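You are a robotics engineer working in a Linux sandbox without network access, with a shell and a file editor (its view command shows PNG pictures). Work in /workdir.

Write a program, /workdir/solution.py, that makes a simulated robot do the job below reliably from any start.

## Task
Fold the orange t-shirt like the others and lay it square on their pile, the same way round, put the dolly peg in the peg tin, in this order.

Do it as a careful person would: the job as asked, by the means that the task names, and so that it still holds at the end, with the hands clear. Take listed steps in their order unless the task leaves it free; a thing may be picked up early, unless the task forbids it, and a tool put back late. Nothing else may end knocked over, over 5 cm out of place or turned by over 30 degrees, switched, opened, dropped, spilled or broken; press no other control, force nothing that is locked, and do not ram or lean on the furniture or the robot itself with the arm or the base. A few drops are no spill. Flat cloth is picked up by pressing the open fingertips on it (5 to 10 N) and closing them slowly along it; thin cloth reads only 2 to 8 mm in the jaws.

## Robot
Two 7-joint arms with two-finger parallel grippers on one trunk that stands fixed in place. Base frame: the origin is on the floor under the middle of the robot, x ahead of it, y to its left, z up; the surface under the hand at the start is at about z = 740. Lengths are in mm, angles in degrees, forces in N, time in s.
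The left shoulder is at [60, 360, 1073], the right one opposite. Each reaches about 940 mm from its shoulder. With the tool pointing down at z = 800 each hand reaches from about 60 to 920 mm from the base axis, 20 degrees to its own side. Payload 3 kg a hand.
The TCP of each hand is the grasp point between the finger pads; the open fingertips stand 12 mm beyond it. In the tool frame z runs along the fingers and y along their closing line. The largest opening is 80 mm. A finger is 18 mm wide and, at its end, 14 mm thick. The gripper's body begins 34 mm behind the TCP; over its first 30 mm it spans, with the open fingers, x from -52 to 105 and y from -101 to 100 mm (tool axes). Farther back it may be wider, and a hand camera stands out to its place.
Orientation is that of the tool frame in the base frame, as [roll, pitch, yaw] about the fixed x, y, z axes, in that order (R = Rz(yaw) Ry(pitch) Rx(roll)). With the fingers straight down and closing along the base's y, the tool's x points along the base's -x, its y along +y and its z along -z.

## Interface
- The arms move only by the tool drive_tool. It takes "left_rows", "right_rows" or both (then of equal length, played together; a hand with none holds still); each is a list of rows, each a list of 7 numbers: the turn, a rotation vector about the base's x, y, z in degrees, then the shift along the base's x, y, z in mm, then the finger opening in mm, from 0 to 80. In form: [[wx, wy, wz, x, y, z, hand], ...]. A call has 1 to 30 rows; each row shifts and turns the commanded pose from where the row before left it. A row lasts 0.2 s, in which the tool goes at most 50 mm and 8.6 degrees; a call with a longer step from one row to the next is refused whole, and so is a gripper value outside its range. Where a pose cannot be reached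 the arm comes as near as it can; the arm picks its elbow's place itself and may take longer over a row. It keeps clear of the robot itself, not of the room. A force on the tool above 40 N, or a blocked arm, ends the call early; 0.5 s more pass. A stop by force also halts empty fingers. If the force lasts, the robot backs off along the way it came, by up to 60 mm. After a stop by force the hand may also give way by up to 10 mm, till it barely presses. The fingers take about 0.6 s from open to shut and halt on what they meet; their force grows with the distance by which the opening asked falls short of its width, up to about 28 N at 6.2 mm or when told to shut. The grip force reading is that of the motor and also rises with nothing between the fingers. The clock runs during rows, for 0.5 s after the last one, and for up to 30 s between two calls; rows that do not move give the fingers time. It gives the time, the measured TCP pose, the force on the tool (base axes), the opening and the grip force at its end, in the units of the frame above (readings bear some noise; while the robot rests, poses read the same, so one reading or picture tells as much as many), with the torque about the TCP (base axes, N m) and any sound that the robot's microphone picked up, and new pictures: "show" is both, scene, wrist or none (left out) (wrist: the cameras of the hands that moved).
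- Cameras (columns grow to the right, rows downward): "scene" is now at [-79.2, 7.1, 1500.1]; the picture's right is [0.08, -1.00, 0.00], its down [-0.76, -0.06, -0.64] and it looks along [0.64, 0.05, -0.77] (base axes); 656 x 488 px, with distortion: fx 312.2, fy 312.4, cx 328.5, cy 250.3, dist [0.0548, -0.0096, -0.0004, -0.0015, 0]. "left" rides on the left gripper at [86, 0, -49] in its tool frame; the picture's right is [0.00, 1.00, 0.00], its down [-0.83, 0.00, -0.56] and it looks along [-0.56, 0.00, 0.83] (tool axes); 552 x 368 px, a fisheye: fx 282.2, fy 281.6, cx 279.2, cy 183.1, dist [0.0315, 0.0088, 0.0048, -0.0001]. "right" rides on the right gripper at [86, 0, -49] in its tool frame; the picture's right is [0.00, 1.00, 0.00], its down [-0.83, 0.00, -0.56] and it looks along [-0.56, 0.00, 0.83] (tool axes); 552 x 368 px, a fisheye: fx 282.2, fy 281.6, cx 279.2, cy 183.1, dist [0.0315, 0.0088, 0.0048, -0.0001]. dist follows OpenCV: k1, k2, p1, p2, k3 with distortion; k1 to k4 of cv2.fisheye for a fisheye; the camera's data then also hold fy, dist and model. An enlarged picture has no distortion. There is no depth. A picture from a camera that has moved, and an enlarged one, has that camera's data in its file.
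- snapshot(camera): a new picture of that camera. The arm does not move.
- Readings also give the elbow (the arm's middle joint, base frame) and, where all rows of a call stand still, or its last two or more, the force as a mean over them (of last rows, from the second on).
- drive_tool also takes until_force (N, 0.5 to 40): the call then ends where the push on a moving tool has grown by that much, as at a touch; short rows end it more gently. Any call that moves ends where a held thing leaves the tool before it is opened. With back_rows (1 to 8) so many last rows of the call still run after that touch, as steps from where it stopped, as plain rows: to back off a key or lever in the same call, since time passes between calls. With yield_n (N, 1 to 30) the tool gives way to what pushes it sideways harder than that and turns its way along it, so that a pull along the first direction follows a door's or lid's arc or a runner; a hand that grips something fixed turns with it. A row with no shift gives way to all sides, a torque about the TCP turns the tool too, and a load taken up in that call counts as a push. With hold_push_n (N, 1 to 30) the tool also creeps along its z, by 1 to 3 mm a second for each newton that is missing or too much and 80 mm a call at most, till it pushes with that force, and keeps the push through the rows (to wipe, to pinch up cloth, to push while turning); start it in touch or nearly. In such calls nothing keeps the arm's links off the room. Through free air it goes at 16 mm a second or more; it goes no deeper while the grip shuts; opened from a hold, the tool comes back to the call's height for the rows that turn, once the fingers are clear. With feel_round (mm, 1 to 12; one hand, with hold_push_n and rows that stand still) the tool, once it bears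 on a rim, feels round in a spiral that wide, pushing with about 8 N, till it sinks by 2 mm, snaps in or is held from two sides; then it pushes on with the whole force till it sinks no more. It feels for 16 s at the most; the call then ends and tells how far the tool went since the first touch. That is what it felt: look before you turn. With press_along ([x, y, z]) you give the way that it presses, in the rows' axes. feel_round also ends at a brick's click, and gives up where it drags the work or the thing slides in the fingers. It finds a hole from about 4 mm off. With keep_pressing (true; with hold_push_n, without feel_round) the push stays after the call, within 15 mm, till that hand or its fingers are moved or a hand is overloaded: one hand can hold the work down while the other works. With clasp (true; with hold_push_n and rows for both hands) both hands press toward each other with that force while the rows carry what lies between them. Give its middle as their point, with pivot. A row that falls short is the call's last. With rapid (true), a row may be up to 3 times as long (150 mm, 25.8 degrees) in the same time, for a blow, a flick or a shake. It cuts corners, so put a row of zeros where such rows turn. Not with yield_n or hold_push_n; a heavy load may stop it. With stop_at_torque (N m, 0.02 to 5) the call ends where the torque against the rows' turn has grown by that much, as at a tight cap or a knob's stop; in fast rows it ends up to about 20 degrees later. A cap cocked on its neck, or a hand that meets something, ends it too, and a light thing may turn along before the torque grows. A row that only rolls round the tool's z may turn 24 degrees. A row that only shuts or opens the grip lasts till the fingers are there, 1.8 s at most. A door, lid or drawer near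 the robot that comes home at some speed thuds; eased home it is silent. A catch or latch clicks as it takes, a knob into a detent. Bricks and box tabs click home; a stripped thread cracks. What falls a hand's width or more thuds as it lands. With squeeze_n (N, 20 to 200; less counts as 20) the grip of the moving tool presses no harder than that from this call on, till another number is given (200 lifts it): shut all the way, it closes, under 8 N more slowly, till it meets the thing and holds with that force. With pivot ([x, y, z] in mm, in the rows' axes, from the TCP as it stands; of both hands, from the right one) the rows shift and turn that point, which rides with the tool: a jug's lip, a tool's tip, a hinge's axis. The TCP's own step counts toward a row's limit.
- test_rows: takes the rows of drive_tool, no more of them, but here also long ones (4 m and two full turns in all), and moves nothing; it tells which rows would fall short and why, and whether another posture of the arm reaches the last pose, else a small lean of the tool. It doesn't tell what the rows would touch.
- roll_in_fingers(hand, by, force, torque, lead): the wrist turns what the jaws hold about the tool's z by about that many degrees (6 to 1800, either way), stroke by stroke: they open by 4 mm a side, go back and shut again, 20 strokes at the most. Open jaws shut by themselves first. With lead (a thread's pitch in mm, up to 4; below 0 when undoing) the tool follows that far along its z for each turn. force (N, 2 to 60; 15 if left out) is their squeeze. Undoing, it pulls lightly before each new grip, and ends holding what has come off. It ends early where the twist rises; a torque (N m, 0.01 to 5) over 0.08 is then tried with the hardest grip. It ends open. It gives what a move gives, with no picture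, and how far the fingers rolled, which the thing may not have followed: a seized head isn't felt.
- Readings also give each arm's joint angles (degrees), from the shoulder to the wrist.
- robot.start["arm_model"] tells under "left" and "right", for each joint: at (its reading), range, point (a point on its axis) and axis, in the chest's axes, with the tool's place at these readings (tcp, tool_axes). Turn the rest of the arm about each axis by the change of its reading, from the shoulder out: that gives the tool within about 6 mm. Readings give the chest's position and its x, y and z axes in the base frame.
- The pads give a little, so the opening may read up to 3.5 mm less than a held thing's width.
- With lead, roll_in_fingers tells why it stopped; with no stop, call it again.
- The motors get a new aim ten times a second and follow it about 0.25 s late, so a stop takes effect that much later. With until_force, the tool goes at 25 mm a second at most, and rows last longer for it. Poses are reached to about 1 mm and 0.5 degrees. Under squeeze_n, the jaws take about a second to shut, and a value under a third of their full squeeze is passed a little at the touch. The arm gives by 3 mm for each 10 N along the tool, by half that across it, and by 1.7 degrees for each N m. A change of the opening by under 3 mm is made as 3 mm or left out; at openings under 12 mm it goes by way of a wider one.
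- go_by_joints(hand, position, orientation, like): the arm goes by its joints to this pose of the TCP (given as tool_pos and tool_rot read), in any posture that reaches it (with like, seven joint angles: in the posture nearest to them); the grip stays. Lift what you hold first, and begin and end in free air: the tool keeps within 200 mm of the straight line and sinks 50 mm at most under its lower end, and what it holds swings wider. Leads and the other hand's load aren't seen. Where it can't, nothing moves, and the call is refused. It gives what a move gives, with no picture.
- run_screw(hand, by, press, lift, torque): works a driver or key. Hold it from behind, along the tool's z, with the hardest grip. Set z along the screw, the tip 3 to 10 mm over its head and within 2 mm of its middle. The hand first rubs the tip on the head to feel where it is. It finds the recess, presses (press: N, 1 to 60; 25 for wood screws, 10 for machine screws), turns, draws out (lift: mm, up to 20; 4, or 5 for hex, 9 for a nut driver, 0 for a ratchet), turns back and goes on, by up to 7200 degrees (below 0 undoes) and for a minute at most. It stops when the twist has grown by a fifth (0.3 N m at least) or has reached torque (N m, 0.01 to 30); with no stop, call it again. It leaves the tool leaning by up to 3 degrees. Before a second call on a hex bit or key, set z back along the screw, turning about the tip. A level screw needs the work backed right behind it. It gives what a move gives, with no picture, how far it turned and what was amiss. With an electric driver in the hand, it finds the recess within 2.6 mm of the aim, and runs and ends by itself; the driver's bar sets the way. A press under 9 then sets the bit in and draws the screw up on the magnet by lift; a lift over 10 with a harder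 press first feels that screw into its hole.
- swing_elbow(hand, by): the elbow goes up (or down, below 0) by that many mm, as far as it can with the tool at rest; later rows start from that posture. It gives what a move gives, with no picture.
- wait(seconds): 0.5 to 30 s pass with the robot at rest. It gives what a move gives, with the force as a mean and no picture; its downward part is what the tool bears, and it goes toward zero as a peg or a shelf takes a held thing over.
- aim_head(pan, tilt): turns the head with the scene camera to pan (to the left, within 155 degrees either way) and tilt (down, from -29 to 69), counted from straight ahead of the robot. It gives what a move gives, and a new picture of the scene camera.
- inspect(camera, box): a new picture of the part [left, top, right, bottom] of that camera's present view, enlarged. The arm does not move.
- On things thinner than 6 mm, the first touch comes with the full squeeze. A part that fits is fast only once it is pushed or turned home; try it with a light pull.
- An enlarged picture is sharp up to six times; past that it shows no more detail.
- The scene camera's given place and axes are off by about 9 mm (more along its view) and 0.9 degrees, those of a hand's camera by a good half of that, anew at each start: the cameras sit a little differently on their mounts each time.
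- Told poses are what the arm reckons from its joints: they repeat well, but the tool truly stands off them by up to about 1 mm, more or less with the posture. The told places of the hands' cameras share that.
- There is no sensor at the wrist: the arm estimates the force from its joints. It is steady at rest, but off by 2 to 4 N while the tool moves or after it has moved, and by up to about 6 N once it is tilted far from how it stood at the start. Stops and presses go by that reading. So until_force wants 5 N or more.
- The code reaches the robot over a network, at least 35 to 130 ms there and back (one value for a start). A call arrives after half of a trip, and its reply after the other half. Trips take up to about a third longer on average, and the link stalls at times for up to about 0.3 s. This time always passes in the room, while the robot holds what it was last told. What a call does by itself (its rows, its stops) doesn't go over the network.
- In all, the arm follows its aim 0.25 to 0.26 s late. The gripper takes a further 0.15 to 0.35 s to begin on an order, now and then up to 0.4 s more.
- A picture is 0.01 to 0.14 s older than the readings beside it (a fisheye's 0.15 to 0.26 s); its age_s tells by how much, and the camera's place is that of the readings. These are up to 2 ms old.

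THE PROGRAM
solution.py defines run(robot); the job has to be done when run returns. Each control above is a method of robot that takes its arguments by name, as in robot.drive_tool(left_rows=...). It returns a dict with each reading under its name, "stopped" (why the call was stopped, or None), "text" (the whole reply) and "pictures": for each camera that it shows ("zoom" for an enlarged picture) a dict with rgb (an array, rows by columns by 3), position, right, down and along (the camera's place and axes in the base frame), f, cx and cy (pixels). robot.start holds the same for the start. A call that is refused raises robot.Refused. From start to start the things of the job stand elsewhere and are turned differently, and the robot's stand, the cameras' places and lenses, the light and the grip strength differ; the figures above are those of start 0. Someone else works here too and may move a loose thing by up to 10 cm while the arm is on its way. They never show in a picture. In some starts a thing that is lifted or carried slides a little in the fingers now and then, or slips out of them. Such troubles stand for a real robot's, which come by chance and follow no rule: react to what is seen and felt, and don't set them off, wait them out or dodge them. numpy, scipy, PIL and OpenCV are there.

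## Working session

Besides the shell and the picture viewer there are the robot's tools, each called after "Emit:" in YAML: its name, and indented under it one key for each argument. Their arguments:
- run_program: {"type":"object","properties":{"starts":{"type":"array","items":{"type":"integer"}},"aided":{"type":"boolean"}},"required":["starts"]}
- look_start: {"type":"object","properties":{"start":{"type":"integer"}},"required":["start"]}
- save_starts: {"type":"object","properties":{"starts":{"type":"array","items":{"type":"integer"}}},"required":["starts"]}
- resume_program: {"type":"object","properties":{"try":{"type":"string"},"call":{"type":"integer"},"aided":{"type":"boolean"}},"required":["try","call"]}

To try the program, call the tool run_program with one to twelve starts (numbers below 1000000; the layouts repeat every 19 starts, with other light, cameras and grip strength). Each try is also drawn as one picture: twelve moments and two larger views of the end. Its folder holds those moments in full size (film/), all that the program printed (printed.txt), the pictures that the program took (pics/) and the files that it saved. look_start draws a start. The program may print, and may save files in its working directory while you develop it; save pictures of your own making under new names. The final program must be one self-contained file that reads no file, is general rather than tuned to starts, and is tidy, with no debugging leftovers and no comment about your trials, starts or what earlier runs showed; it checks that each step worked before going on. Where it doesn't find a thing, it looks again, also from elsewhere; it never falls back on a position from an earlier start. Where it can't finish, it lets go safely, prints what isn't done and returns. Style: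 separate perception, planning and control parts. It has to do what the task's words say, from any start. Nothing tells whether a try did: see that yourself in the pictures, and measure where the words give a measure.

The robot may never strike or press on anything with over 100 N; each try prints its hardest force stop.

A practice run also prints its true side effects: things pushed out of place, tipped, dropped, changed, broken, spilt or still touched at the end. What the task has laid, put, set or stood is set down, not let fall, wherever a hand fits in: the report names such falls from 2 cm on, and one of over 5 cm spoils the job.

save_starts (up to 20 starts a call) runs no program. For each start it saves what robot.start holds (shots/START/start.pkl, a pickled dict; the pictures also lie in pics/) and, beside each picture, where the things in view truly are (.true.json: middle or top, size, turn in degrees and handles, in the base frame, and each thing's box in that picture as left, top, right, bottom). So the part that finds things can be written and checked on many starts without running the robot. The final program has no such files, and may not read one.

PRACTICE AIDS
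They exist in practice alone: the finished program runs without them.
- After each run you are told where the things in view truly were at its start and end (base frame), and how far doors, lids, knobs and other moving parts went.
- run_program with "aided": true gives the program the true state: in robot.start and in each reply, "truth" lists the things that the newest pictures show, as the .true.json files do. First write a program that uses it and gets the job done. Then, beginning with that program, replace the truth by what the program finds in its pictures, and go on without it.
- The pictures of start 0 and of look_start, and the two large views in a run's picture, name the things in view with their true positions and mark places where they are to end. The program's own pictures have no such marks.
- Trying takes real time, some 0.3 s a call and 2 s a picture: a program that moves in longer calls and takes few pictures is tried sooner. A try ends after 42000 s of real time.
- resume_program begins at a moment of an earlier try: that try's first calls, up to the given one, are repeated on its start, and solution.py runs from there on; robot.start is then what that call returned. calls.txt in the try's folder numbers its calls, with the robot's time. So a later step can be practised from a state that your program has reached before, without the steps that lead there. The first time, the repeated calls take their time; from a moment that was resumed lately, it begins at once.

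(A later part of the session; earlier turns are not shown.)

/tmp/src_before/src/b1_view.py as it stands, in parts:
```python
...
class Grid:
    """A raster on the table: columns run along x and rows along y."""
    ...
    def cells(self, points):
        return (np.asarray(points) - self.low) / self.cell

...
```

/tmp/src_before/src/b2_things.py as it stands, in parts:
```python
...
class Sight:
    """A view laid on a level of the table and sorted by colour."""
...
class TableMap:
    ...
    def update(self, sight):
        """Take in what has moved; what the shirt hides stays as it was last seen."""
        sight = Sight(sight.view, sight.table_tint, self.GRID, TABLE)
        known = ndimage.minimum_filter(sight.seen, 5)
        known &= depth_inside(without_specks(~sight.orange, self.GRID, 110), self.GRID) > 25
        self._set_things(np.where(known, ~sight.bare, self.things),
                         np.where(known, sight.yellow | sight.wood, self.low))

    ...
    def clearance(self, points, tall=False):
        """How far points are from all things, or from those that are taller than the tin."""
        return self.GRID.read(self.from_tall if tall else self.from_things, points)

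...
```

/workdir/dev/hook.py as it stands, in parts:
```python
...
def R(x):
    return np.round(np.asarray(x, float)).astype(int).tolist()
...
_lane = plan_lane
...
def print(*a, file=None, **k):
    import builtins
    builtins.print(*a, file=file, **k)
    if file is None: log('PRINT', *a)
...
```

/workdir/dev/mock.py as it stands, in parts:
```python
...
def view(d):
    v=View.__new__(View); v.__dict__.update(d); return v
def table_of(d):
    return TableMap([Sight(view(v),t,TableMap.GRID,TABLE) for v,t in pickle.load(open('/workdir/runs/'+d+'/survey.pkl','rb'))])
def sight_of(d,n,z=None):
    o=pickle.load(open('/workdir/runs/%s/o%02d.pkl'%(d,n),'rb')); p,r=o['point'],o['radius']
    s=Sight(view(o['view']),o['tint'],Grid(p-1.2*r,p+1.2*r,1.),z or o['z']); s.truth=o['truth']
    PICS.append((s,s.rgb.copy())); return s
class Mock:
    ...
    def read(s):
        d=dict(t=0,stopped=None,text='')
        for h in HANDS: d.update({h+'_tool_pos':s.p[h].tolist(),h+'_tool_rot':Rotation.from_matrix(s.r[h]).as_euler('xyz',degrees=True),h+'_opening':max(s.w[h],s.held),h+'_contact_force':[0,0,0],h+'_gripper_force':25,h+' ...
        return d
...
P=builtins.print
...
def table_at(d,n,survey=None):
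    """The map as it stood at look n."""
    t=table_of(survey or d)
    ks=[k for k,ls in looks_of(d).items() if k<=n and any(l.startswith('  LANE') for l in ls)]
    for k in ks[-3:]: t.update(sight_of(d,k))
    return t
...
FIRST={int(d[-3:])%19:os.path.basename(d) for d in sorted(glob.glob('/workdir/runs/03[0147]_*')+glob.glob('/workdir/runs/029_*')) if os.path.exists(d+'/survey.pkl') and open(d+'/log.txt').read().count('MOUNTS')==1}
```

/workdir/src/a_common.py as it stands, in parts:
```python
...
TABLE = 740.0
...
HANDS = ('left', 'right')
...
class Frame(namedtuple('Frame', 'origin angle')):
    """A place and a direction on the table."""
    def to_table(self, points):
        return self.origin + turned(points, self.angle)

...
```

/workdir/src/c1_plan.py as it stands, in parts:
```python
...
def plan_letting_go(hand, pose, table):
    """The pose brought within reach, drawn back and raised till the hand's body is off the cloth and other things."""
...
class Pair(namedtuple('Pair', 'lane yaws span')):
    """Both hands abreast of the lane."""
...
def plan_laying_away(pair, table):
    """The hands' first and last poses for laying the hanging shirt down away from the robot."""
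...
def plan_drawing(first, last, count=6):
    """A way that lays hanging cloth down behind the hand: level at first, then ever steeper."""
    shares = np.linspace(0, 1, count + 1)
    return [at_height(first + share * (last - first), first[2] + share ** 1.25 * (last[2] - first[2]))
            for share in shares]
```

View /workdir/pics/a.png

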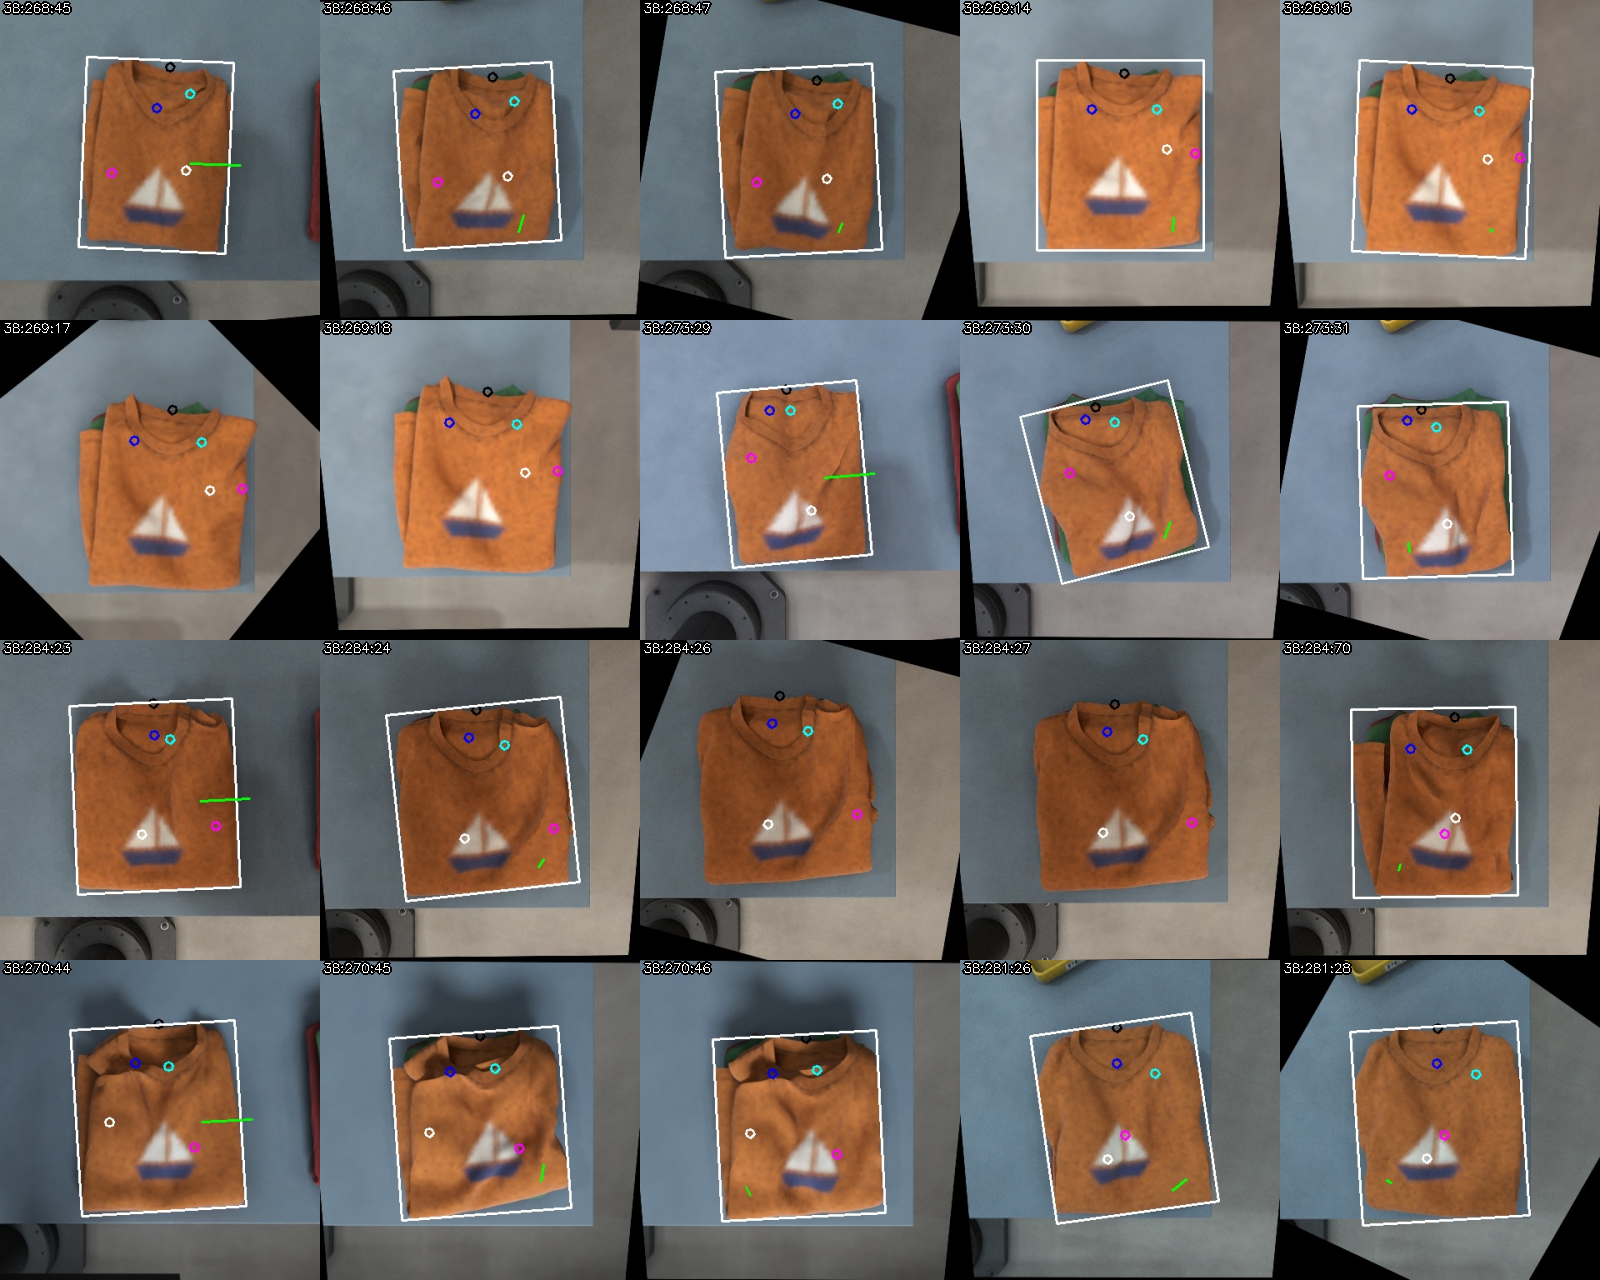

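```bash
cd /workdir && for s in 266 268 269 270 271 272 273 276 277 279 281 284; do echo $s $(awk '/^LOOK/{n=$2} n==6&&(/LANE/||/COLLAR/)' runs/038_start$s/log.txt); done; for s in 247 248 252 253 255 263; do echo $s $(awk '/^LOOK/{n=$2} n==6&&(/LANE/||/COLLAR/)' runs/037_start$s/log.txt); done; awk '/^LOOK/{n=$2} n==10||n==14' runs/038_start270/log.txt | cut -c1-330;  awk '/^LOOK/{n=$2} n==15' runs/038_start273/log.txt | cut -c1-250; awk '/^LOOK/{n=$2} n==20' runs/038_start271/log.txt | cut -c1-250; awk '/^LOOK/{n=$2} n==10' runs/038_start281/log.txt | cut -c1-250
```

```text
266 LANE [330, -30] 3.0 COLLAR [311, -23] 1 1.8
268 LANE [420, -10] 0.0 COLLAR [409, -4] -1 3.6
269 LANE [340, -370] 21.0 COLLAR [332, -383] 21 3.2
270 LANE [310, -450] 24.0 COLLAR [298, -461] 24 2.1
271 LANE [340, -210] 15.0 COLLAR [343, -242] 18 3.4
272 LANE [420, 0] 0.0 COLLAR [408, -8] 3 3.2
273 LANE [390, -210] 15.0 COLLAR [371, -191] 12 2.6
276 LANE [420, -50] 3.0 COLLAR [406, -59] 1 2.0
277 LANE [320, 80] 0.0 COLLAR [324, 111] -6 3.8
279 LANE [310, -100] 6.0 COLLAR [286, -89] 0 3.0
281 LANE [350, -240] 12.0 COLLAR [331, -227] 9 2.2
284 LANE [380, -80] 6.0 COLLAR [367, -69] 5 2.8
247 LANE [320, -30] 0.0 COLLAR [338, -34] -2 5.3
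248 LANE [340, -180] 12.0 COLLAR [334, -163] 9 2.6
252 LANE [360, -240] 9.0 COLLAR [375, -149] -1 3.5
253 LANE [420, 0] 0.0 COLLAR [419, -3] 2 3.9
255 LANE [330, -50] 6.0 COLLAR [325, -38] 6 2.1
263 LANE [330, -370] 27.0 COLLAR [355, -348] 17 4.1
LOOK 10 call 117 [[660, -254, 751], [671, -258, 748], [352, -374, 760], [424, -417, 757]] [313, -463, 742] 0.44 776.0
  COLLAR [308, -463] 29 2.2
  SIDES [308, -463] 29.0 [[83, 89, 90, 87, 87], [83, 70, 58, 60, 64]] None
  SLAB [495, -357] 27.8 [435, 177] 0.805
STRIP
  REFUSED go_by_joints it found no way there; nothing moved
t=270/1050 travel.swing.swing l[231, -176, 1035, -59, -9, 9] f[2, 1, -1] w39.9 g0 
  SHORT left [15, 152, 5, 3, 1, -2] [-23, -59, 82, 123, 62, 67, -26] gap 175 ["left hand out of reach, approached as far as the arm can: row 22 (row 22: the arm would meet the robot's body; short by 5.0 mm and 0.0 degrees)"]
  SWING left t=270 [216, -329, 1030, -62, -11, 11] [15, 152, 5, 3, 1, -2] [-23, -59, 82, 123, 62, 67, -26] [-103, -82, 82, 26, 62, 20, -43]
t=271/1051 pinch.pinch.travel l[232, -179, 1033, -59, -9, 10] f[1, -1, 0] w39.9 g0 r[349, -572, 1001, 118, 5, -18] f[0, 1, 2] w40.0 g0 
  SHORT left [-59, 221, 228, 3, 2, -2] [-24, -58, 83, 123, 62, 66, -26] gap 172 ["left hand out of reach, approached as far as the arm can: row 1 (row 1: the arm would meet the robot's body; short by 41.0 mm and 1.0 degrees)"]
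  SHORT right [0, -60, 196, 0, 0, 0] [-34, -19, -6, 148, 9, 67, -163] gap 172 ["left hand out of reach, approached as far as the arm can: row 1 (row 1: the arm would meet the robot's body; short by 41.0 mm and 1.0 degrees)"]
t=272/1051 pinch.pinch.travel l[231, -178, 1033, -59, -9, 10] f[1, -1, -1] w39.9 g0 r[349, -565, 977, 118, 5, -18] f[0, 2, 2] w40.0 g0 
  SHORT left [-59, 221, 228, 3, 2, -2] [-24, -58, 83, 123, 62, 66, -26] gap 172 ["left hand out of reach, approached as far as the arm can: row 1 (row 1: the arm would meet the robot's body; short by 40.0 mm and 0.0 degrees)"]
  SHORT right [0, -53, 172, 0, 0, 0] [-34, -17, -6, 150, 10, 62, -163] gap 172 ["left hand out of reach, approached as far as the arm can: row 1 (row 1: the arm would meet the robot's body; short by 40.0 mm and 0.0 degrees)"]
t=273/1052 pinch.pinch.travel l[231, -178, 1033, -59, -9, 10] f[1, -1, 0] w39.9 g0 r[349, -558, 955, 118, 5, -18] f[-1, 2, 3] w40.0 g0 
  SHORT left [-59, 221, 228, 3, 2, -2] [-24, -58, 83, 123, 62, 66, -26] gap 172 ["left hand out of reach, approached as far as the arm can: row 1 (row 1: the arm would meet the robot's body; short by 40.0 mm and 0.0 degrees)"]
  SHORT right [0, -46, 150, 0, 0, 0] [-33, -16, -6, 152, 10, 59, -163] gap 172 ["left hand out of reach, approached as far as the arm can: row 1 (row 1: the arm would meet the robot's body; short by 40.0 mm and 0.0 degrees)"]
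t=274/1053 pinch.pinch.travel l[231, -178, 1033, -59, -9, 10] f[1, 0, 0] w39.9 g0 r[349, -553, 937, 118, 5, -18] f[-1, 2, 2] w40.0 g0 
  SHORT left [-59, 221, 228, 3, 2, -2] [-24, -58, 83, 123, 62, 66, -26] gap 174 ["left hand out of reach, approached as far as the arm can: row 1 (row 1: the arm would meet the robot's body; short by 40.0 mm and 0.0 degrees)"]
  SHORT right [0, -41, 132, 0, 0, 0] [-32, -14, -6, 154, 12, 56, -164] gap 174 ["left hand out of reach, approached as far as the arm can: row 1 (row 1: the arm would meet the robot's body; short by 40.0 mm and 0.0 degrees)"]
PRINT Setback: a hand does not get to its place
t=275/1053 halve.travel.rise r[348, -552, 1030, 118, 5, -18] f[1, 1, 2] w50.0 g0 
  REFUSED go_by_joints it found no way there; nothing moved
t=288/1062 travel.swing.swing l[231, -178, 1034, -59, -10, 11] f[0, 1, 0] w39.9 g0 
  SHORT left [15, 151, 4, 3, 2, -3] [-22, -60, 82, 124, 64, 65, -26] gap 181 ["left hand out of reach, approached as far as the arm can: row 22 (row 22: the arm would meet the robot's body; short by 3.0 mm and 0.0 degrees)"]
  SWING left t=288 [216, -329, 1030, -62, -12, 14] [15, 151, 4, 3, 2, -3] [-22, -60, 82, 124, 64, 65, -26] [-102, -82, 82, 24, 64, 23, -44]
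t=289/1063 pinch.pinch.travel l[231, -179, 1034, -59, -10, 12] f[1, -1, 0] w39.9 g0 r[349, -572, 1002, 118, 5, -18] f[0, 1, 2] w40.0 g0 
  SHORT left [-59, 221, 230, 3, 2, -3] [-22, -60, 82, 124, 65, 65, -26] gap 179 ["left hand out of reach, approached as far as the arm can: row 1 (row 1: the arm would meet the robot's body; short by 43.0 mm and 1.0 degrees)"]
  SHORT right [0, -61, 197, 0, 0, 0] [-34, -19, -7, 148, 9, 67, -163] gap 179 ["left hand out of reach, approached as far as the arm can: row 1 (row 1: the arm would meet the robot's body; short by 43.0 mm and 1.0 degrees)"]
t=290/1063 pinch.pinch.travel l[231, -179, 1034, -59, -10, 12] f[1, 0, -1] w39.9 g0 r[349, -565, 977, 118, 5, -18] f[0, 2, 2] w40.0 g0 
  SHORT left [-59, 221, 230, 3, 2, -3] [-22, -60, 82, 124, 65, 65, -27] gap 179 ["left hand out of reach, approached as far as the arm can: row 1 (row 1: the arm would meet the robot's body; short by 40.0 mm and 1.0 degrees)"]
  SHORT right [0, -53, 172, 0, 0, 0] [-34, -17, -6, 150, 10, 62, -163] gap 179 ["left hand out of reach, approached as far as the arm can: row 1 (row 1: the arm would meet the robot's body; short by 40.0 mm and 1.0 degrees)"]
t=291/1064 pinch.pinch.travel l[231, -179, 1034, -59, -10, 12] f[2, 0, -1] w39.9 g0 r[349, -558, 956, 118, 5, -18] f[1, 1, 2] w40.0 g0 
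  SHORT left [-59, 221, 230, 3, 2, -3] [-22, -60, 82, 124, 65, 65, -26] gap 179 ["left hand out of reach, approached as far as the arm can: row 1 (row 1: the arm would meet the robot's body; short by 40.0 mm and 1.0 degrees)"]
  SHORT right [0, -46, 151, 0, 0, 0] [-33, -16, -6, 152, 11, 59, -163] gap 179 ["left hand out of reach, approached as far as the arm can: row 1 (row 1: the arm would meet the robot's body; short by 40.0 mm and 1.0 degrees)"]
t=292/1064 pinch.pinch.travel l[231, -179, 1034, -59, -10, 12] f[2, 0, -1] w39.9 g0 r[349, -552, 937, 118, 5, -18] f[0, 1, 2] w40.0 g0 
  SHORT left [-59, 221, 230, 3, 2, -3] [-22, -60, 82, 124, 65, 65, -26] gap 180 ["left hand out of reach, approached as far as the arm can: row 1 (row 1: the arm would meet the robot's body; short by 40.0 mm and 1.0 degrees)"]
  SHORT right [0, -41, 132, 0, 0, 0] [-32, -14, -6, 154, 12, 55, -164] gap 180 ["left hand out of reach, approached as far as the arm can: row 1 (row 1: the arm would meet the robot's body; short by 40.0 mm and 1.0 degrees)"]
PRINT Setback: a hand does not get to its place
t=293/1065 halve.travel.rise r[348, -553, 1030, 118, 5, -18] f[0, 1, 0] w50.0 g0 
PRINT Setback: the shirt's shoulders could not be pinched
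t=303/1072 look.look.travel r[550, -321, 1180, 45, 17, 17] f[-1, 0, 1] w80.0 g0 
LOOK 14 call 170 [[474, -242, 742], [469, -447, 741], [533, -580, 964], [443, -252, 746]] [584, -458, 766] 0.31 969.0
t=395/1637 pinch.pinch.travel l[430, -256, 804, 16, 0, 2] f[1, -2, 0] w40.0 g0 
t=397/1659 take_tip.pinch.pinch l[430, -256, 759, 16, 0, 1] f[0, -2, 2] w40.0 g0 
t=400/1690 take_tip.pinch.pinch l[435, -272, 755, 15, -1, 1] f[0, 3, 7] w2.6 g33 
t=403/1723 lay.stretch.carry l[281, -288, 1215, 22, 0, 0] f[2, -2, 1] w2.6 g33 r[412, -580, 1219, 107, 0, 0] f[0, 0, 1] w2.4 g27 
t=408/1759 lay.stretch.carry l[243, -202, 1220, 22, 0, 0] f[1, -4, -1] w2.8 g33 r[451, -667, 1220, 107, 0, 0] f[-2, 3, 0] w2.4 g28 stopped in row 17 (left hand): the force on the tool changed by as much as was asked; the commanded pose now l
t=412/1792 hang_by_far_ends.lay.carry l[539, -89, 800, 22, 1, 0] f[1, 0, -1] w2.6 g33 r[730, -538, 780, 108, 1, 0] f[0, 2, 0] w2.4 g27 stopped in row 16 (left hand): the force on the tool passed its limit at 65 N (the readings are from after the
PRINT Setback: stopped in row 16 (left hand): the force on the tool passed its limit at 65 N (the readings are from after the stop); the commanded pose is now the measured one
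t=414/1809 trying.let_go.carry l[487, -104, 778, 22, 1, 0] f[0, -2, 0] w2.6 g33 r[680, -553, 780, 108, 1, 0] f[-1, 2, 2] w2.4 g27 
t=416/1819 trying.let_go.release l[487, -104, 778, 22, 1, 0] f[0, -1, 0] w50.3 g0 r[680, -553, 781, 108, 1, 0] f[0, 1, 2] w49.5 g0 
t=417/1820 trying.let_go.release l[510, -94, 847, 22, 1, 0] f[1, -1, 0] w50.3 g0 r[701, -543, 848, 108, 1, 0] f[0, 0, 1] w49.5 g0 
t=419/1821 look.travel.rise l[510, -93, 1029, 22, 1, 0] f[0, -2, -2] w50.3 g0 r[701, -543, 1030, 107, 1, 0] f[0, 0, 2] w79.5 g0 
t=426/1825 look.look.travel r[494, -305, 1180, 105, -6, 23] f[0, 1, 2] w79.5 g0 
LOOK 15 call 156 [[571, -175, 752], [622, -166, 742], [579, -373, 750], [578, -385, 806]] [651, -477, 903] 0.35 967.0
t=361/1574 pinch.pinch.travel l[641, -134, 805, -3, 0, 1] f[1, 0, -1] w39.9 g0 
t=363/1593 take_tip.pinch.pinch l[641, -133, 759, -3, 0, 2] f[1, 0, -1] w39.9 g0 
t=366/1616 take_tip.pinch.pinch l[642, -150, 754, -3, 0, 2] f[1, 2, 7] w3.3 g28 
t=369/1650 lay.stretch.carry l[380, -56, 1213, 17, 0, 0] f[1, 0, -4] w3.3 g28 r[474, -339, 1220, 182, 0, 0] f[0, 2, -2] w2.7 g28 
t=374/1699 lay.stretch.carry l[350, 39, 1221, 17, 0, 0] f[3, -5, -2] w3.3 g29 r[506, -436, 1220, 179, 0, 0] f[-2, 5, -2] w3.0 g29 stopped in row 19 (left hand): the force on the tool changed by as much as was asked; the commanded pose now l
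t=378/1738 hang_by_far_ends.lay.carry l[681, 96, 802, 18, 0, 0] f[2, 0, 1] w3.3 g27 r[827, -362, 794, 181, -3, 0] f[1, 3, -5] w2.7 g28 stopped in row 16 (left hand): the force on the tool passed its limit at 62 N (the readings are from after the
PRINT Setback: stopped in row 16 (left hand): the force on the tool passed its limit at 62 N (the readings are from after the stop); the commanded pose is now the measured one
t=380/1754 trying.let_go.carry l[603, 110, 805, 18, 0, 0] f[1, -2, 2] w3.3 g28 r[747, -346, 805, 181, -3, 0] f[0, 2, -3] w2.7 g28 stopped in row 5 (left hand): the force on the tool passed its limit at 64 N (the readings are from after the 
t=382/1768 trying.let_go.release l[602, 110, 804, 18, 0, 0] f[-1, 0, -2] w49.5 g0 r[748, -347, 807, 181, -3, 0] f[0, 0, -2] w49.8 g0 
t=383/1778 trying.let_go.release l[624, 117, 872, 18, 0, 0] f[2, 1, -2] w49.5 g0 r[771, -339, 874, 181, -3, 0] f[0, 0, -2] w49.8 g0 
t=384/1779 look.travel.rise l[625, 117, 1031, 18, 0, 0] f[1, 1, -2] w49.5 g0 r[770, -339, 1030, 181, -3, 0] f[-2, 1, -1] w79.8 g0 
t=391/1783 look.look.travel r[538, -142, 1179, 180, -24, 0] f[1, -1, -2] w79.8 g0 
LOOK 20 call 237 [[706, -73, 751], [735, -119, 754], [402, -127, 762], [445, -186, 764]] [331, -201, 742] 0.43 784.0
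  COLLAR [325, -205] 15 3.2
  SIDES [325, -205] 13.2 [[79, 83, 87, 88, 89], [73, 72, 66, 62, 61]] None
  SLAB [532, -147] 15.1 [438, 157] 0.904
STRIP
PRINT Setback: the shirt could not be pinched with both hands
PRINT Setback: the shirt could not be pinched with both hands
PRINT Setback: the shirt's shoulders could not be pinched
t=556/2467 look.look.travel r[592, -113, 1180, 45, 17, 17] f[0, 0, -1] w79.5 g0 
LOOK 10 call 117 [[733, -160, 747], [753, -190, 749], [403, -155, 771], [445, -246, 760]] [340, -233, 742] 0.41 778.0
  COLLAR [339, -236] 12 2.5
  SIDES [339, -236] 4.9 [[82, 86, 89, 90, 88], [73, 63, 56, 44, 39]] None
  SLAB [547, -202] 8.5 [433, 156] 0.850
STRIP
PRINT Setback: the shirt could not be pinched with both hands
PRINT Setback: the shirt could not be pinched with both hands
PRINT Setback: the shirt's shoulders could not be pinched
t=261/1057 look.look.travel r[604, -153, 1180, 45, 17, 17] f[-1, 0, 0] w79.9 g0 
```

```bash
cd /workdir && cat > /tmp/s.py <<'E'
exec(open('/workdir/dev/mock.py').read())
ims=[]
for d,n,yaws,span in (('038_start270',15,(22,107),491),('038_start273',16,(17,179),481)):
    t=table_at(d,n-1,FIRST[int(d[-3:])%19]) if d.endswith('3') else table_at(d,n-1); lane=_lane(t)
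    first,last=plan_laying_away(Pair(lane,dict(zip(HANDS,yaws)),span),t)
    way=np.array(plan_drawing(first['left'],plan_letting_go('left',last['left'],t)))
    P(lane,R(way[-3:]),R(t.clearance(np.linspace(way[-2],way[-1],5)[:,:2],True)))
    o=pickle.load(open('/workdir/runs/%s/o%02d.pkl'%(d,n),'rb'))
    P([x for x in o['truth'] if 'basket' in x['name']])
    s=Sight(view(o['view']),o['tint'],Grid(way[-1,:2]-200,way[-1,:2]+200,.5),TABLE+50); im=s.rgb.copy()
    c=t.clearance(s.grid.points,True); im[abs(c)<1]=(255,0,0)
    cv2.polylines(im,[np.round(s.grid.cells(way[:,:2])).astype(np.int32)],False,(0,255,0),2)
    ims.append(im.transpose(1,0,2)[::-1,::-1,::-1])
cv2.imwrite('/workdir/pics/a.png',np.hstack(ims))
E
python /tmp/s.py
```

```text
Frame(origin=array([ 310., -450.]), angle=24.0) [[437, -136, 909, 22, 0, 0], [492, -111, 851, 22, 0, 0], [548, -86, 790, 22, 0, 0]] [46, 50, 57, 57, 54]
[]
Frame(origin=array([ 390., -210.]), angle=18.0) [[588, 65, 898, 17, 0, 0], [646, 84, 837, 17, 0, 0], [704, 103, 772, 17, 0, 0]] [36, 34, 36, 40, 48]
[]
```

View /workdir/pics/a.png

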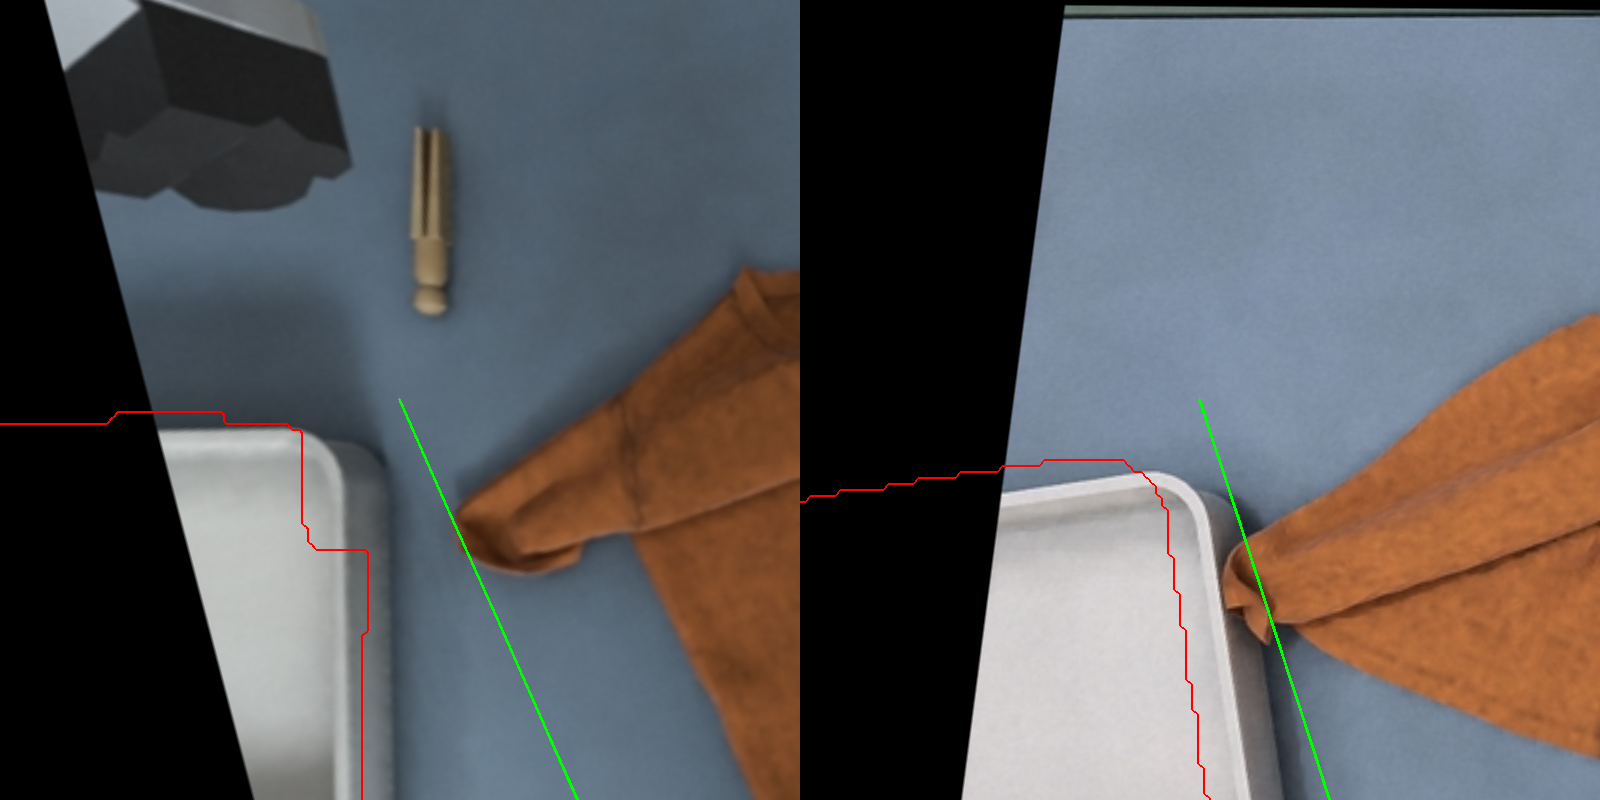

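```bash
cd /workdir && grep -H "passed its limit" runs/03[0-8]_*/log.txt runs/029_*/log.txt | sed 's/runs.//; s/.log.txt//; s/the force on the tool passed its limit//; s/(the readings.*//' | cut -c1-220; cat > /tmp/s.py <<'E'
import pickle,glob,json
for d in ('038_start270','038_start273'):
    last=None
    for f in sorted(glob.glob('/workdir/runs/'+d+'/o*.pkl'),key=lambda f:int(f.split('/o')[-1][:-4])):
        for t in pickle.load(open(f,'rb'))['truth']:
            if 'basket' in t['name']:
                k={a:b for a,b in t.items() if a not in('box','boxes','in_pictures')}
                if str(k.get('middle'))!=last: print(d,f[-7:],k); last=str(k.get('middle'))
E
python /tmp/s.py | cut -c1-400; grep -n " 41[0-9]\.[0-9] s" runs/038_start270/calls.txt; grep -n " 37[4-9]\.[0-9] s" runs/038_start273/calls.txt; ls runs/038_start270 | grep -v "^o"
```

```text
034_start228:t=1014/4274 turn_over.pinch.pinch l[417, 184, 758, -135, -20, -18] f[0, 1, 2] w39.6 g0 stopped in row 3 (left hand):  at 40 N 
034_start228:PRINT Setback: stopped in row 3 (left hand):  at 40 N 
034_start229:t=1492/6187 pinch.pinch.travel l[517, -230, 932, -47, -13, 12] f[0, -1, -4] w39.9 g0 r[805, -343, 959, 132, -6, -3] f[2, 1, 0] w39.6 g0 stopped in row 4 (right hand):  at 57 N 
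034_start229:PRINT Setback: stopped in row 4 (right hand):  at 57 N 
034_start229:t=1514/6207 pinch.pinch.travel l[520, -230, 931, -46, -13, 11] f[1, 0, -3] w39.9 g0 r[804, -345, 957, 133, -6, -3] f[0, 0, -1] w39.6 g0 stopped in row 4 (right hand):  at 68 N 
034_start229:PRINT Setback: stopped in row 4 (right hand):  at 68 N 
034_start229:t=1536/6226 pinch.pinch.travel l[510, -229, 965, -32, -16, 7] f[0, -1, -2] w39.9 g0 r[807, -348, 966, 134, -1, -4] f[4, 4, -2] w39.6 g0 stopped in row 3 (right hand):  at 258 N 
034_start229:PRINT Setback: stopped in row 3 (right hand):  at 258 N 
034_start244:t=748/3344 turn_over.pinch.pinch r[618, -32, 758, 27, -1, 1] f[1, 1, 1] w39.9 g0 stopped in row 3 (right hand):  at 40 N 
034_start244:PRINT Setback: stopped in row 3 (right hand):  at 40 N 
034_start245:t=210/772 pinch.pinch.travel l[423, 266, 768, -39, 22, -16] f[0, 0, 4] w39.9 g0 stopped in row 8 (left hand):  at 94 N 
034_start245:PRINT Setback: stopped in row 8 (left hand):  at 94 N 
034_start245:t=229/793 pinch.pinch.travel l[424, 267, 768, -40, 21, -16] f[1, 0, 0] w39.9 g0 stopped in row 8 (left hand):  at 75 N 
034_start245:PRINT Setback: stopped in row 8 (left hand):  at 75 N 
034_start245:t=248/814 pinch.pinch.travel l[424, 267, 767, -39, 22, -16] f[1, 0, 2] w39.9 g0 stopped in row 8 (left hand):  at 44 N 
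034_start245:PRINT Setback: stopped in row 8 (left hand):  at 44 N 
034_start245:t=743/2974 pinch.pinch.travel l[390, 257, 762, -144, -22, -15] f[0, 0, 0] w39.7 g0 stopped in row 8 (left hand):  at 78 N 
034_start245:PRINT Setback: stopped in row 8 (left hand):  at 78 N 
034_start245:t=762/2993 pinch.pinch.travel l[389, 259, 763, -144, -24, -17] f[1, 0, 1] w39.7 g0 stopped in row 8 (left hand):  at 107 N 
034_start245:PRINT Setback: stopped in row 8 (left hand):  at 107 N 
034_start245:t=781/3012 pinch.pinch.travel l[390, 258, 763, -144, -24, -17] f[1, 0, 0] w39.7 g0 stopped in row 8 (left hand):  at 90 N 
034_start245:PRINT Setback: stopped in row 8 (left hand):  at 90 N 
037_start257:t=270/1227 pinch_both.pinch.pinch l[446, 1, 757, -84, -5, 6] f[0, 0, 5] w7.0 g4 r[450, -110, 756, 95, -2, -18] f[1, -2, 2] w8.1 g2 stopped in row 9 (right hand):  at 56 N 
037_start257:PRINT Setback: stopped in row 9 (right hand):  at 56 N 
038_start270:t=412/1792 hang_by_far_ends.lay.carry l[539, -89, 800, 22, 1, 0] f[1, 0, -1] w2.6 g33 r[730, -538, 780, 108, 1, 0] f[0, 2, 0] w2.4 g27 stopped in row 16 (left hand):  at 65 N 
038_start270:PRINT Setback: stopped in row 16 (left hand):  at 65 N 
038_start273:t=378/1738 hang_by_far_ends.lay.carry l[681, 96, 802, 18, 0, 0] f[2, 0, 1] w3.3 g27 r[827, -362, 794, 181, -3, 0] f[1, 3, -5] w2.7 g28 stopped in row 16 (left hand):  at 62 N 
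038_start273:PRINT Setback: stopped in row 16 (left hand):  at 62 N 
038_start273:t=380/1754 trying.let_go.carry l[603, 110, 805, 18, 0, 0] f[1, -2, 2] w3.3 g28 r[747, -346, 805, 181, -3, 0] f[0, 2, -3] w2.7 g28 stopped in row 5 (left hand):  at 64 N 
029_start206:t=113/458 look.travel.rise l[632, 43, 976, 28, 0, 0] f[1, 2, 0] w27.7 g0 r[811, -428, 980, 69, -1, 0] f[-1, 0, 1] w79.6 g0 stopped in row 4 (right hand):  at 40 N 
029_start206:PRINT Setback: stopped in row 4 (right hand):  at 40 N 
038_start270 o02.pkl {'name': 'shallow laundry basket', 'centre': [411.0, 41.0, 765.0], 'size': [235.0, 245.0, 50.0], 'yaw': -91.0, 'tilt': 0, 'foot_top_z': [740.0, 790.0]}
038_start273 o02.pkl {'name': 'shallow laundry basket', 'centre': [531.0, 204.0, 765.0], 'size': [235.0, 245.0, 50.0], 'yaw': -82.0, 'tilt': 0, 'foot_top_z': [740.0, 790.0]}
177:177 412.2 s drive_tool
178:178 414.1 s drive_tool
179:179 415.7 s drive_tool
180:180 417.1 s drive_tool
181:181 418.7 s drive_tool
162:162 374.5 s drive_tool
163:163 378.4 s drive_tool
calls.txt
film
film.png
log.txt
map.png
pics
printed.txt
solution.py
survey.pkl
```

```bash
cd /workdir && cat > dev/basket.py <<'E'
exec(open('/workdir/dev/mock.py').read())
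def box(t,size=None):
    F=Frame(np.array(t['centre'][:2]),t['yaw']); c=np.array([(1,1),(1,-1),(-1,-1),(-1,1)])*(size or t['size'][:2])/2
    return F.to_table(np.concatenate([np.linspace(a,b,12) for a,b in zip(c,np.roll(c,-1,0))]))
ims=[]
for d in sys.argv[1:]:
    d=d.replace(':','_start'); o=pickle.load(open(f'/workdir/runs/{d}/o02.pkl','rb'))
    b=box([x for x in o['truth'] if 'basket' in x['name']][0]); side=b[:,1]<b[:,1].mean()-60
    p=box([x for x in pickle.load(open(f'/workdir/runs/{d}/o01.pkl','rb'))['truth'] if 'red t' in x['name']][0]); ps=p[:,1]>p[:,1].mean()+60
    t=table_of(d); out=[d]
    for k in (0,3,5,6):
        if k: t.update(sight_of(d,k))
        if k in (0,6):
            c=t.clearance(b,True)[side]; q=t.clearance(p,True)[ps]; l=_lane(t); out+=['basket',R([c.min(),np.median(c),c.max()]),'pile',R([q.min(),np.median(q),q.max()]),R([*l.origin,l.angle]),'|']
            im=np.dstack([t.top*120,t.things*160+(t.from_tall<0)*95,t.top*0]).astype(np.uint8)
            cv2.polylines(im,[np.round(t.GRID.cells(x)).astype(np.int32) for x in (b,p)],True,(0,0,255),1)
            ims.append(im.transpose(1,0,2)[::-1,::-1][60:320,80:620-140])
    P(*out)
while len(ims)%4: ims.append(ims[0]*0)
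cv2.imwrite('/workdir/pics/a.png',np.vstack([np.hstack(ims[i:i+4]) for i in range(0,len(ims),4)]))
E
grep -c MOUNTS runs/03[78]*/log.txt | grep ":1" | sed 's/runs.//; s/_start/:/; s/.log.*//' | tr '\n' ' '; python dev/basket.py 038:266 038:270 038:272 038:276 038:277 038:281 037:248 037:255 037:256 037:259 037:263 037:264
```

```text
037:247 037:248 037:255 037:256 037:259 037:261 037:263 037:264 038:266 038:270 038:272 038:276 038:277 038:281 038_start266 basket [30, 47, 60] pile [-8, 16, 30] [330, -10, 0] | basket [11, 28, 60] pile [-9, 14, 30] [330, -30, 3] |
038_start270 basket [-14, 9, 23] pile [-5, 10, 31] [310, -450, 24] | basket [-19, 7, 21] pile [-4, 11, 31] [310, -450, 24] |
038_start272 basket [-10, 6, 54] pile [-4, 9, 28] [420, -10, 0] | basket [-17, 11, 30] pile [-4, 12, 29] [420, 0, 0] |
038_start276 basket [-13, 10, 48] pile [0, 7, 29] [420, -40, 3] | basket [-25, 6, 23] pile [-7, 13, 30] [420, -50, 3] |
038_start277 basket [-5, 50, 71] pile [5, 15, 32] [320, 80, 0] | basket [-8, 25, 60] pile [0, 16, 33] [320, 80, 0] |
038_start281 basket [-10, 25, 39] pile [-8, 9, 28] [350, -220, 12] | basket [-17, 8, 18] pile [-6, 9, 28] [350, -240, 12] |
037_start248 basket [-10, 39, 47] pile [-10, 8, 27] [330, -160, 9] | basket [-28, 12, 25] pile [-10, 9, 27] [340, -180, 12] |
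037_start255 basket [-8, 5, 46] pile [-5, 12, 28] [330, -50, 6] | basket [-9, 10, 16] pile [-6, 10, 28] [330, -50, 6] |
037_start256 basket [2, 4, 20] pile [-5, 12, 28] [290, 70, 0] | basket [-2, 7, 17] pile [-5, 9, 28] [290, 80, -3] |
037_start259 basket [-10, 7, 43] pile [-4, 13, 30] [280, 10, 0] | basket [-29, 16, 24] pile [-5, 11, 28] [280, 10, 0] |
037_start263 basket [1, 7, 27] pile [-8, 10, 30] [330, -360, 27] | basket [4, 7, 20] pile [-7, 10, 30] [330, -370, 27] |
037_start264 basket [-18, 13, 30] pile [4, 15, 33] [290, 70, 0] | basket [-18, 6, 21] pile [-2, 16, 33] [290, 60, 3] |
```

View /workdir/pics/a.png

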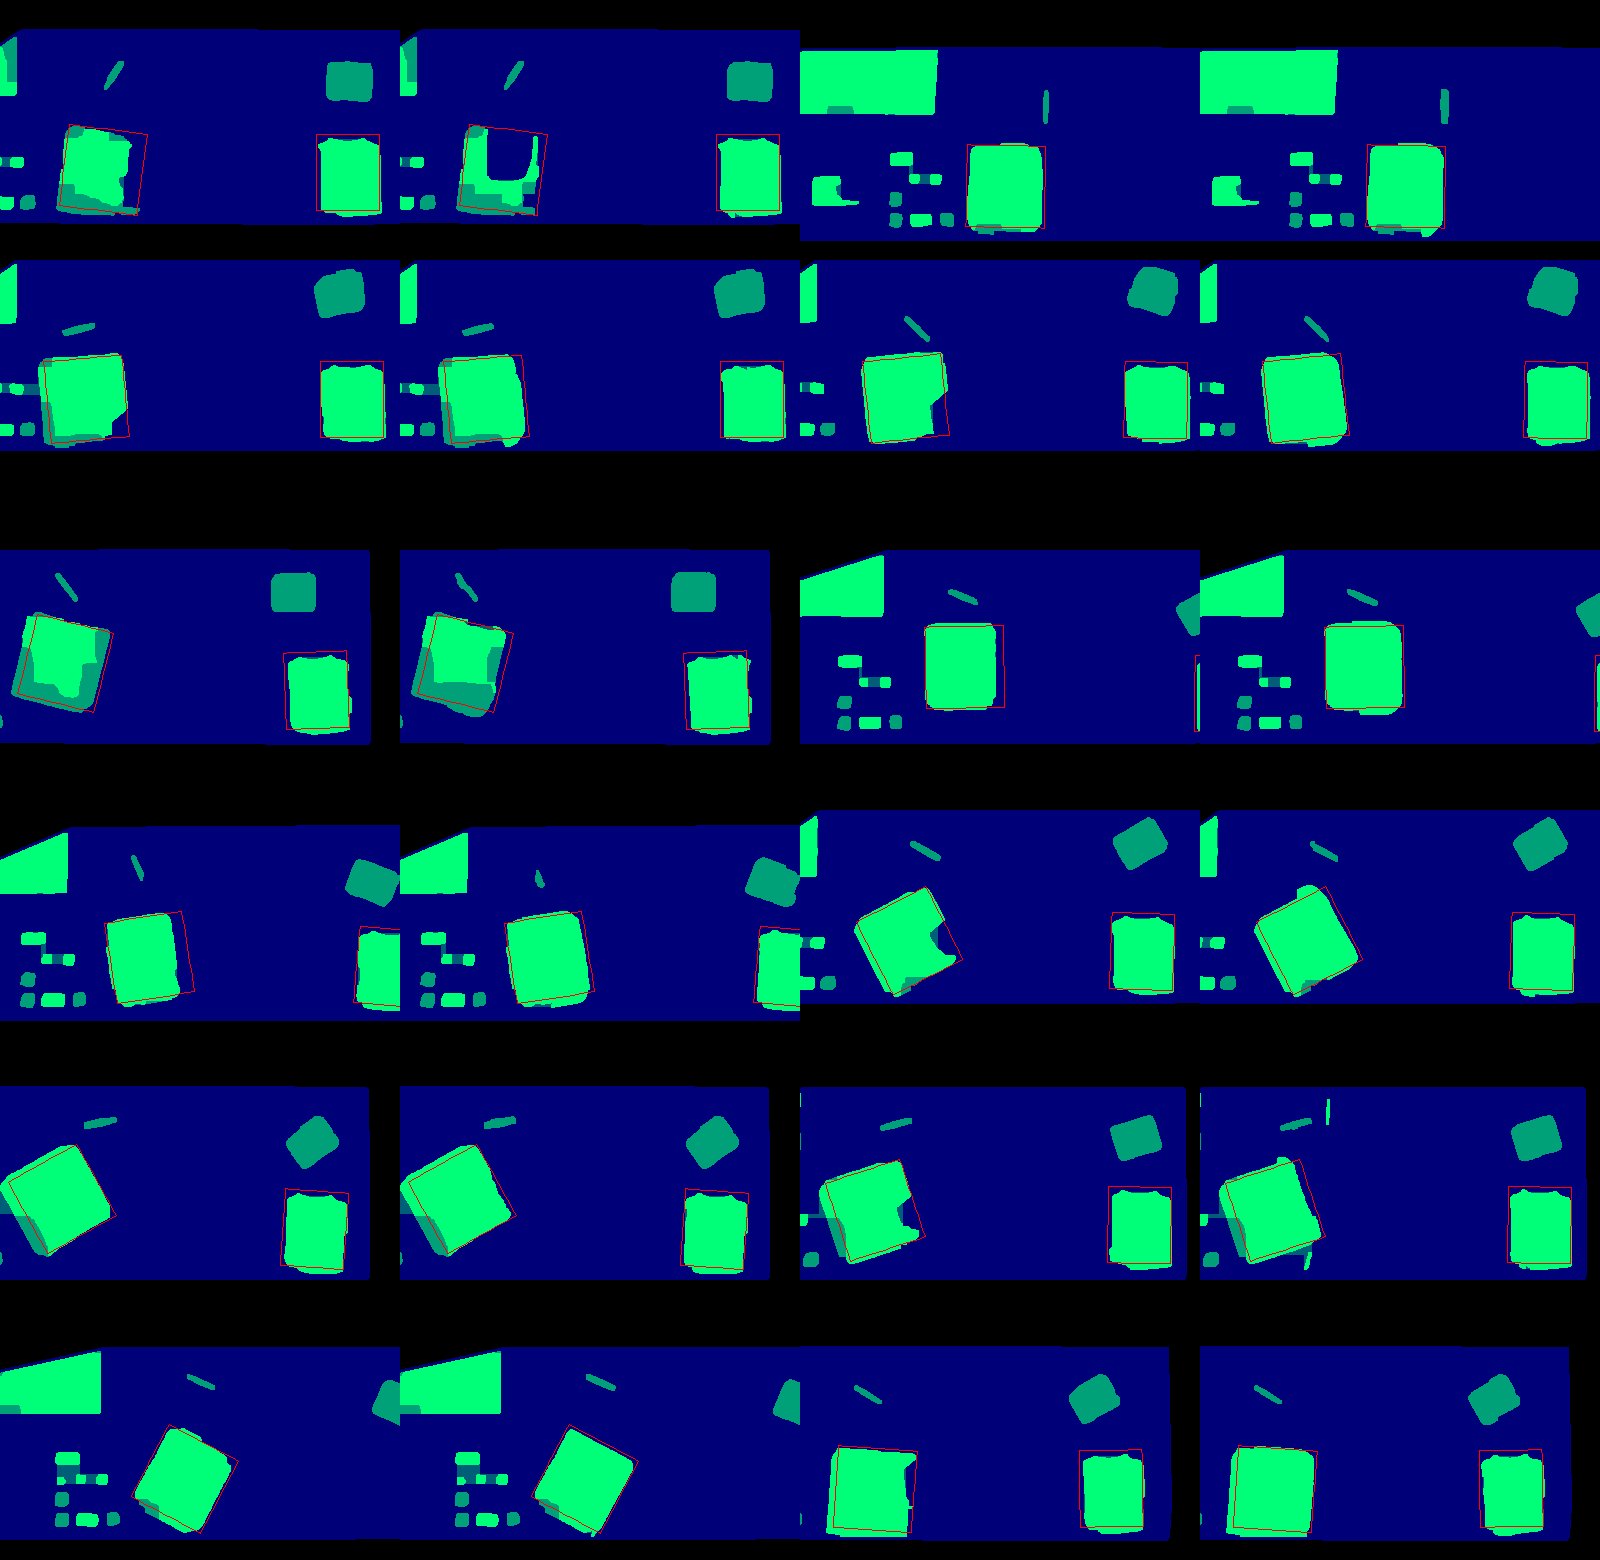

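```bash
cd /workdir && cat > /tmp/s.py <<'E'
exec(open('/workdir/dev/mock.py').read())
rows=[]
for d in ('038_start266','038_start277','037_start248','038_start281'):
    o=pickle.load(open(f'/workdir/runs/{d}/o02.pkl','rb')); c=np.array([x for x in o['truth'] if 'basket' in x['name']][0]['centre'][:2])
    t=table_of(d); ss=[t.sights[k] for k in (1,2,6,9)]+[Sight(s.view,s.table_tint,t.GRID,TABLE) for s in (sight_of(d,2),sight_of(d,6))]
    a,b=np.round(t.GRID.cells(c)).astype(int); r1=[];r2=[]
    for s in ss:
        f=lambda im:cv2.resize(np.pad(im,((40,40),(40,40),(0,0)))[b+40-80:b+40+60,a+40-70:a+40+70].transpose(1,0,2)[::-1,::-1,::-1],(133,133))
        im=np.dstack([s.wood*255,(~s.bare&s.seen)*160,s.bare*160]).astype(np.uint8)
        r1+=[f(s.rgb),f(im)]
    rows.append(np.hstack(r1))
cv2.imwrite('/workdir/pics/a.png',np.vstack(rows))
E
python /tmp/s.py
```

```text
(no output)
```

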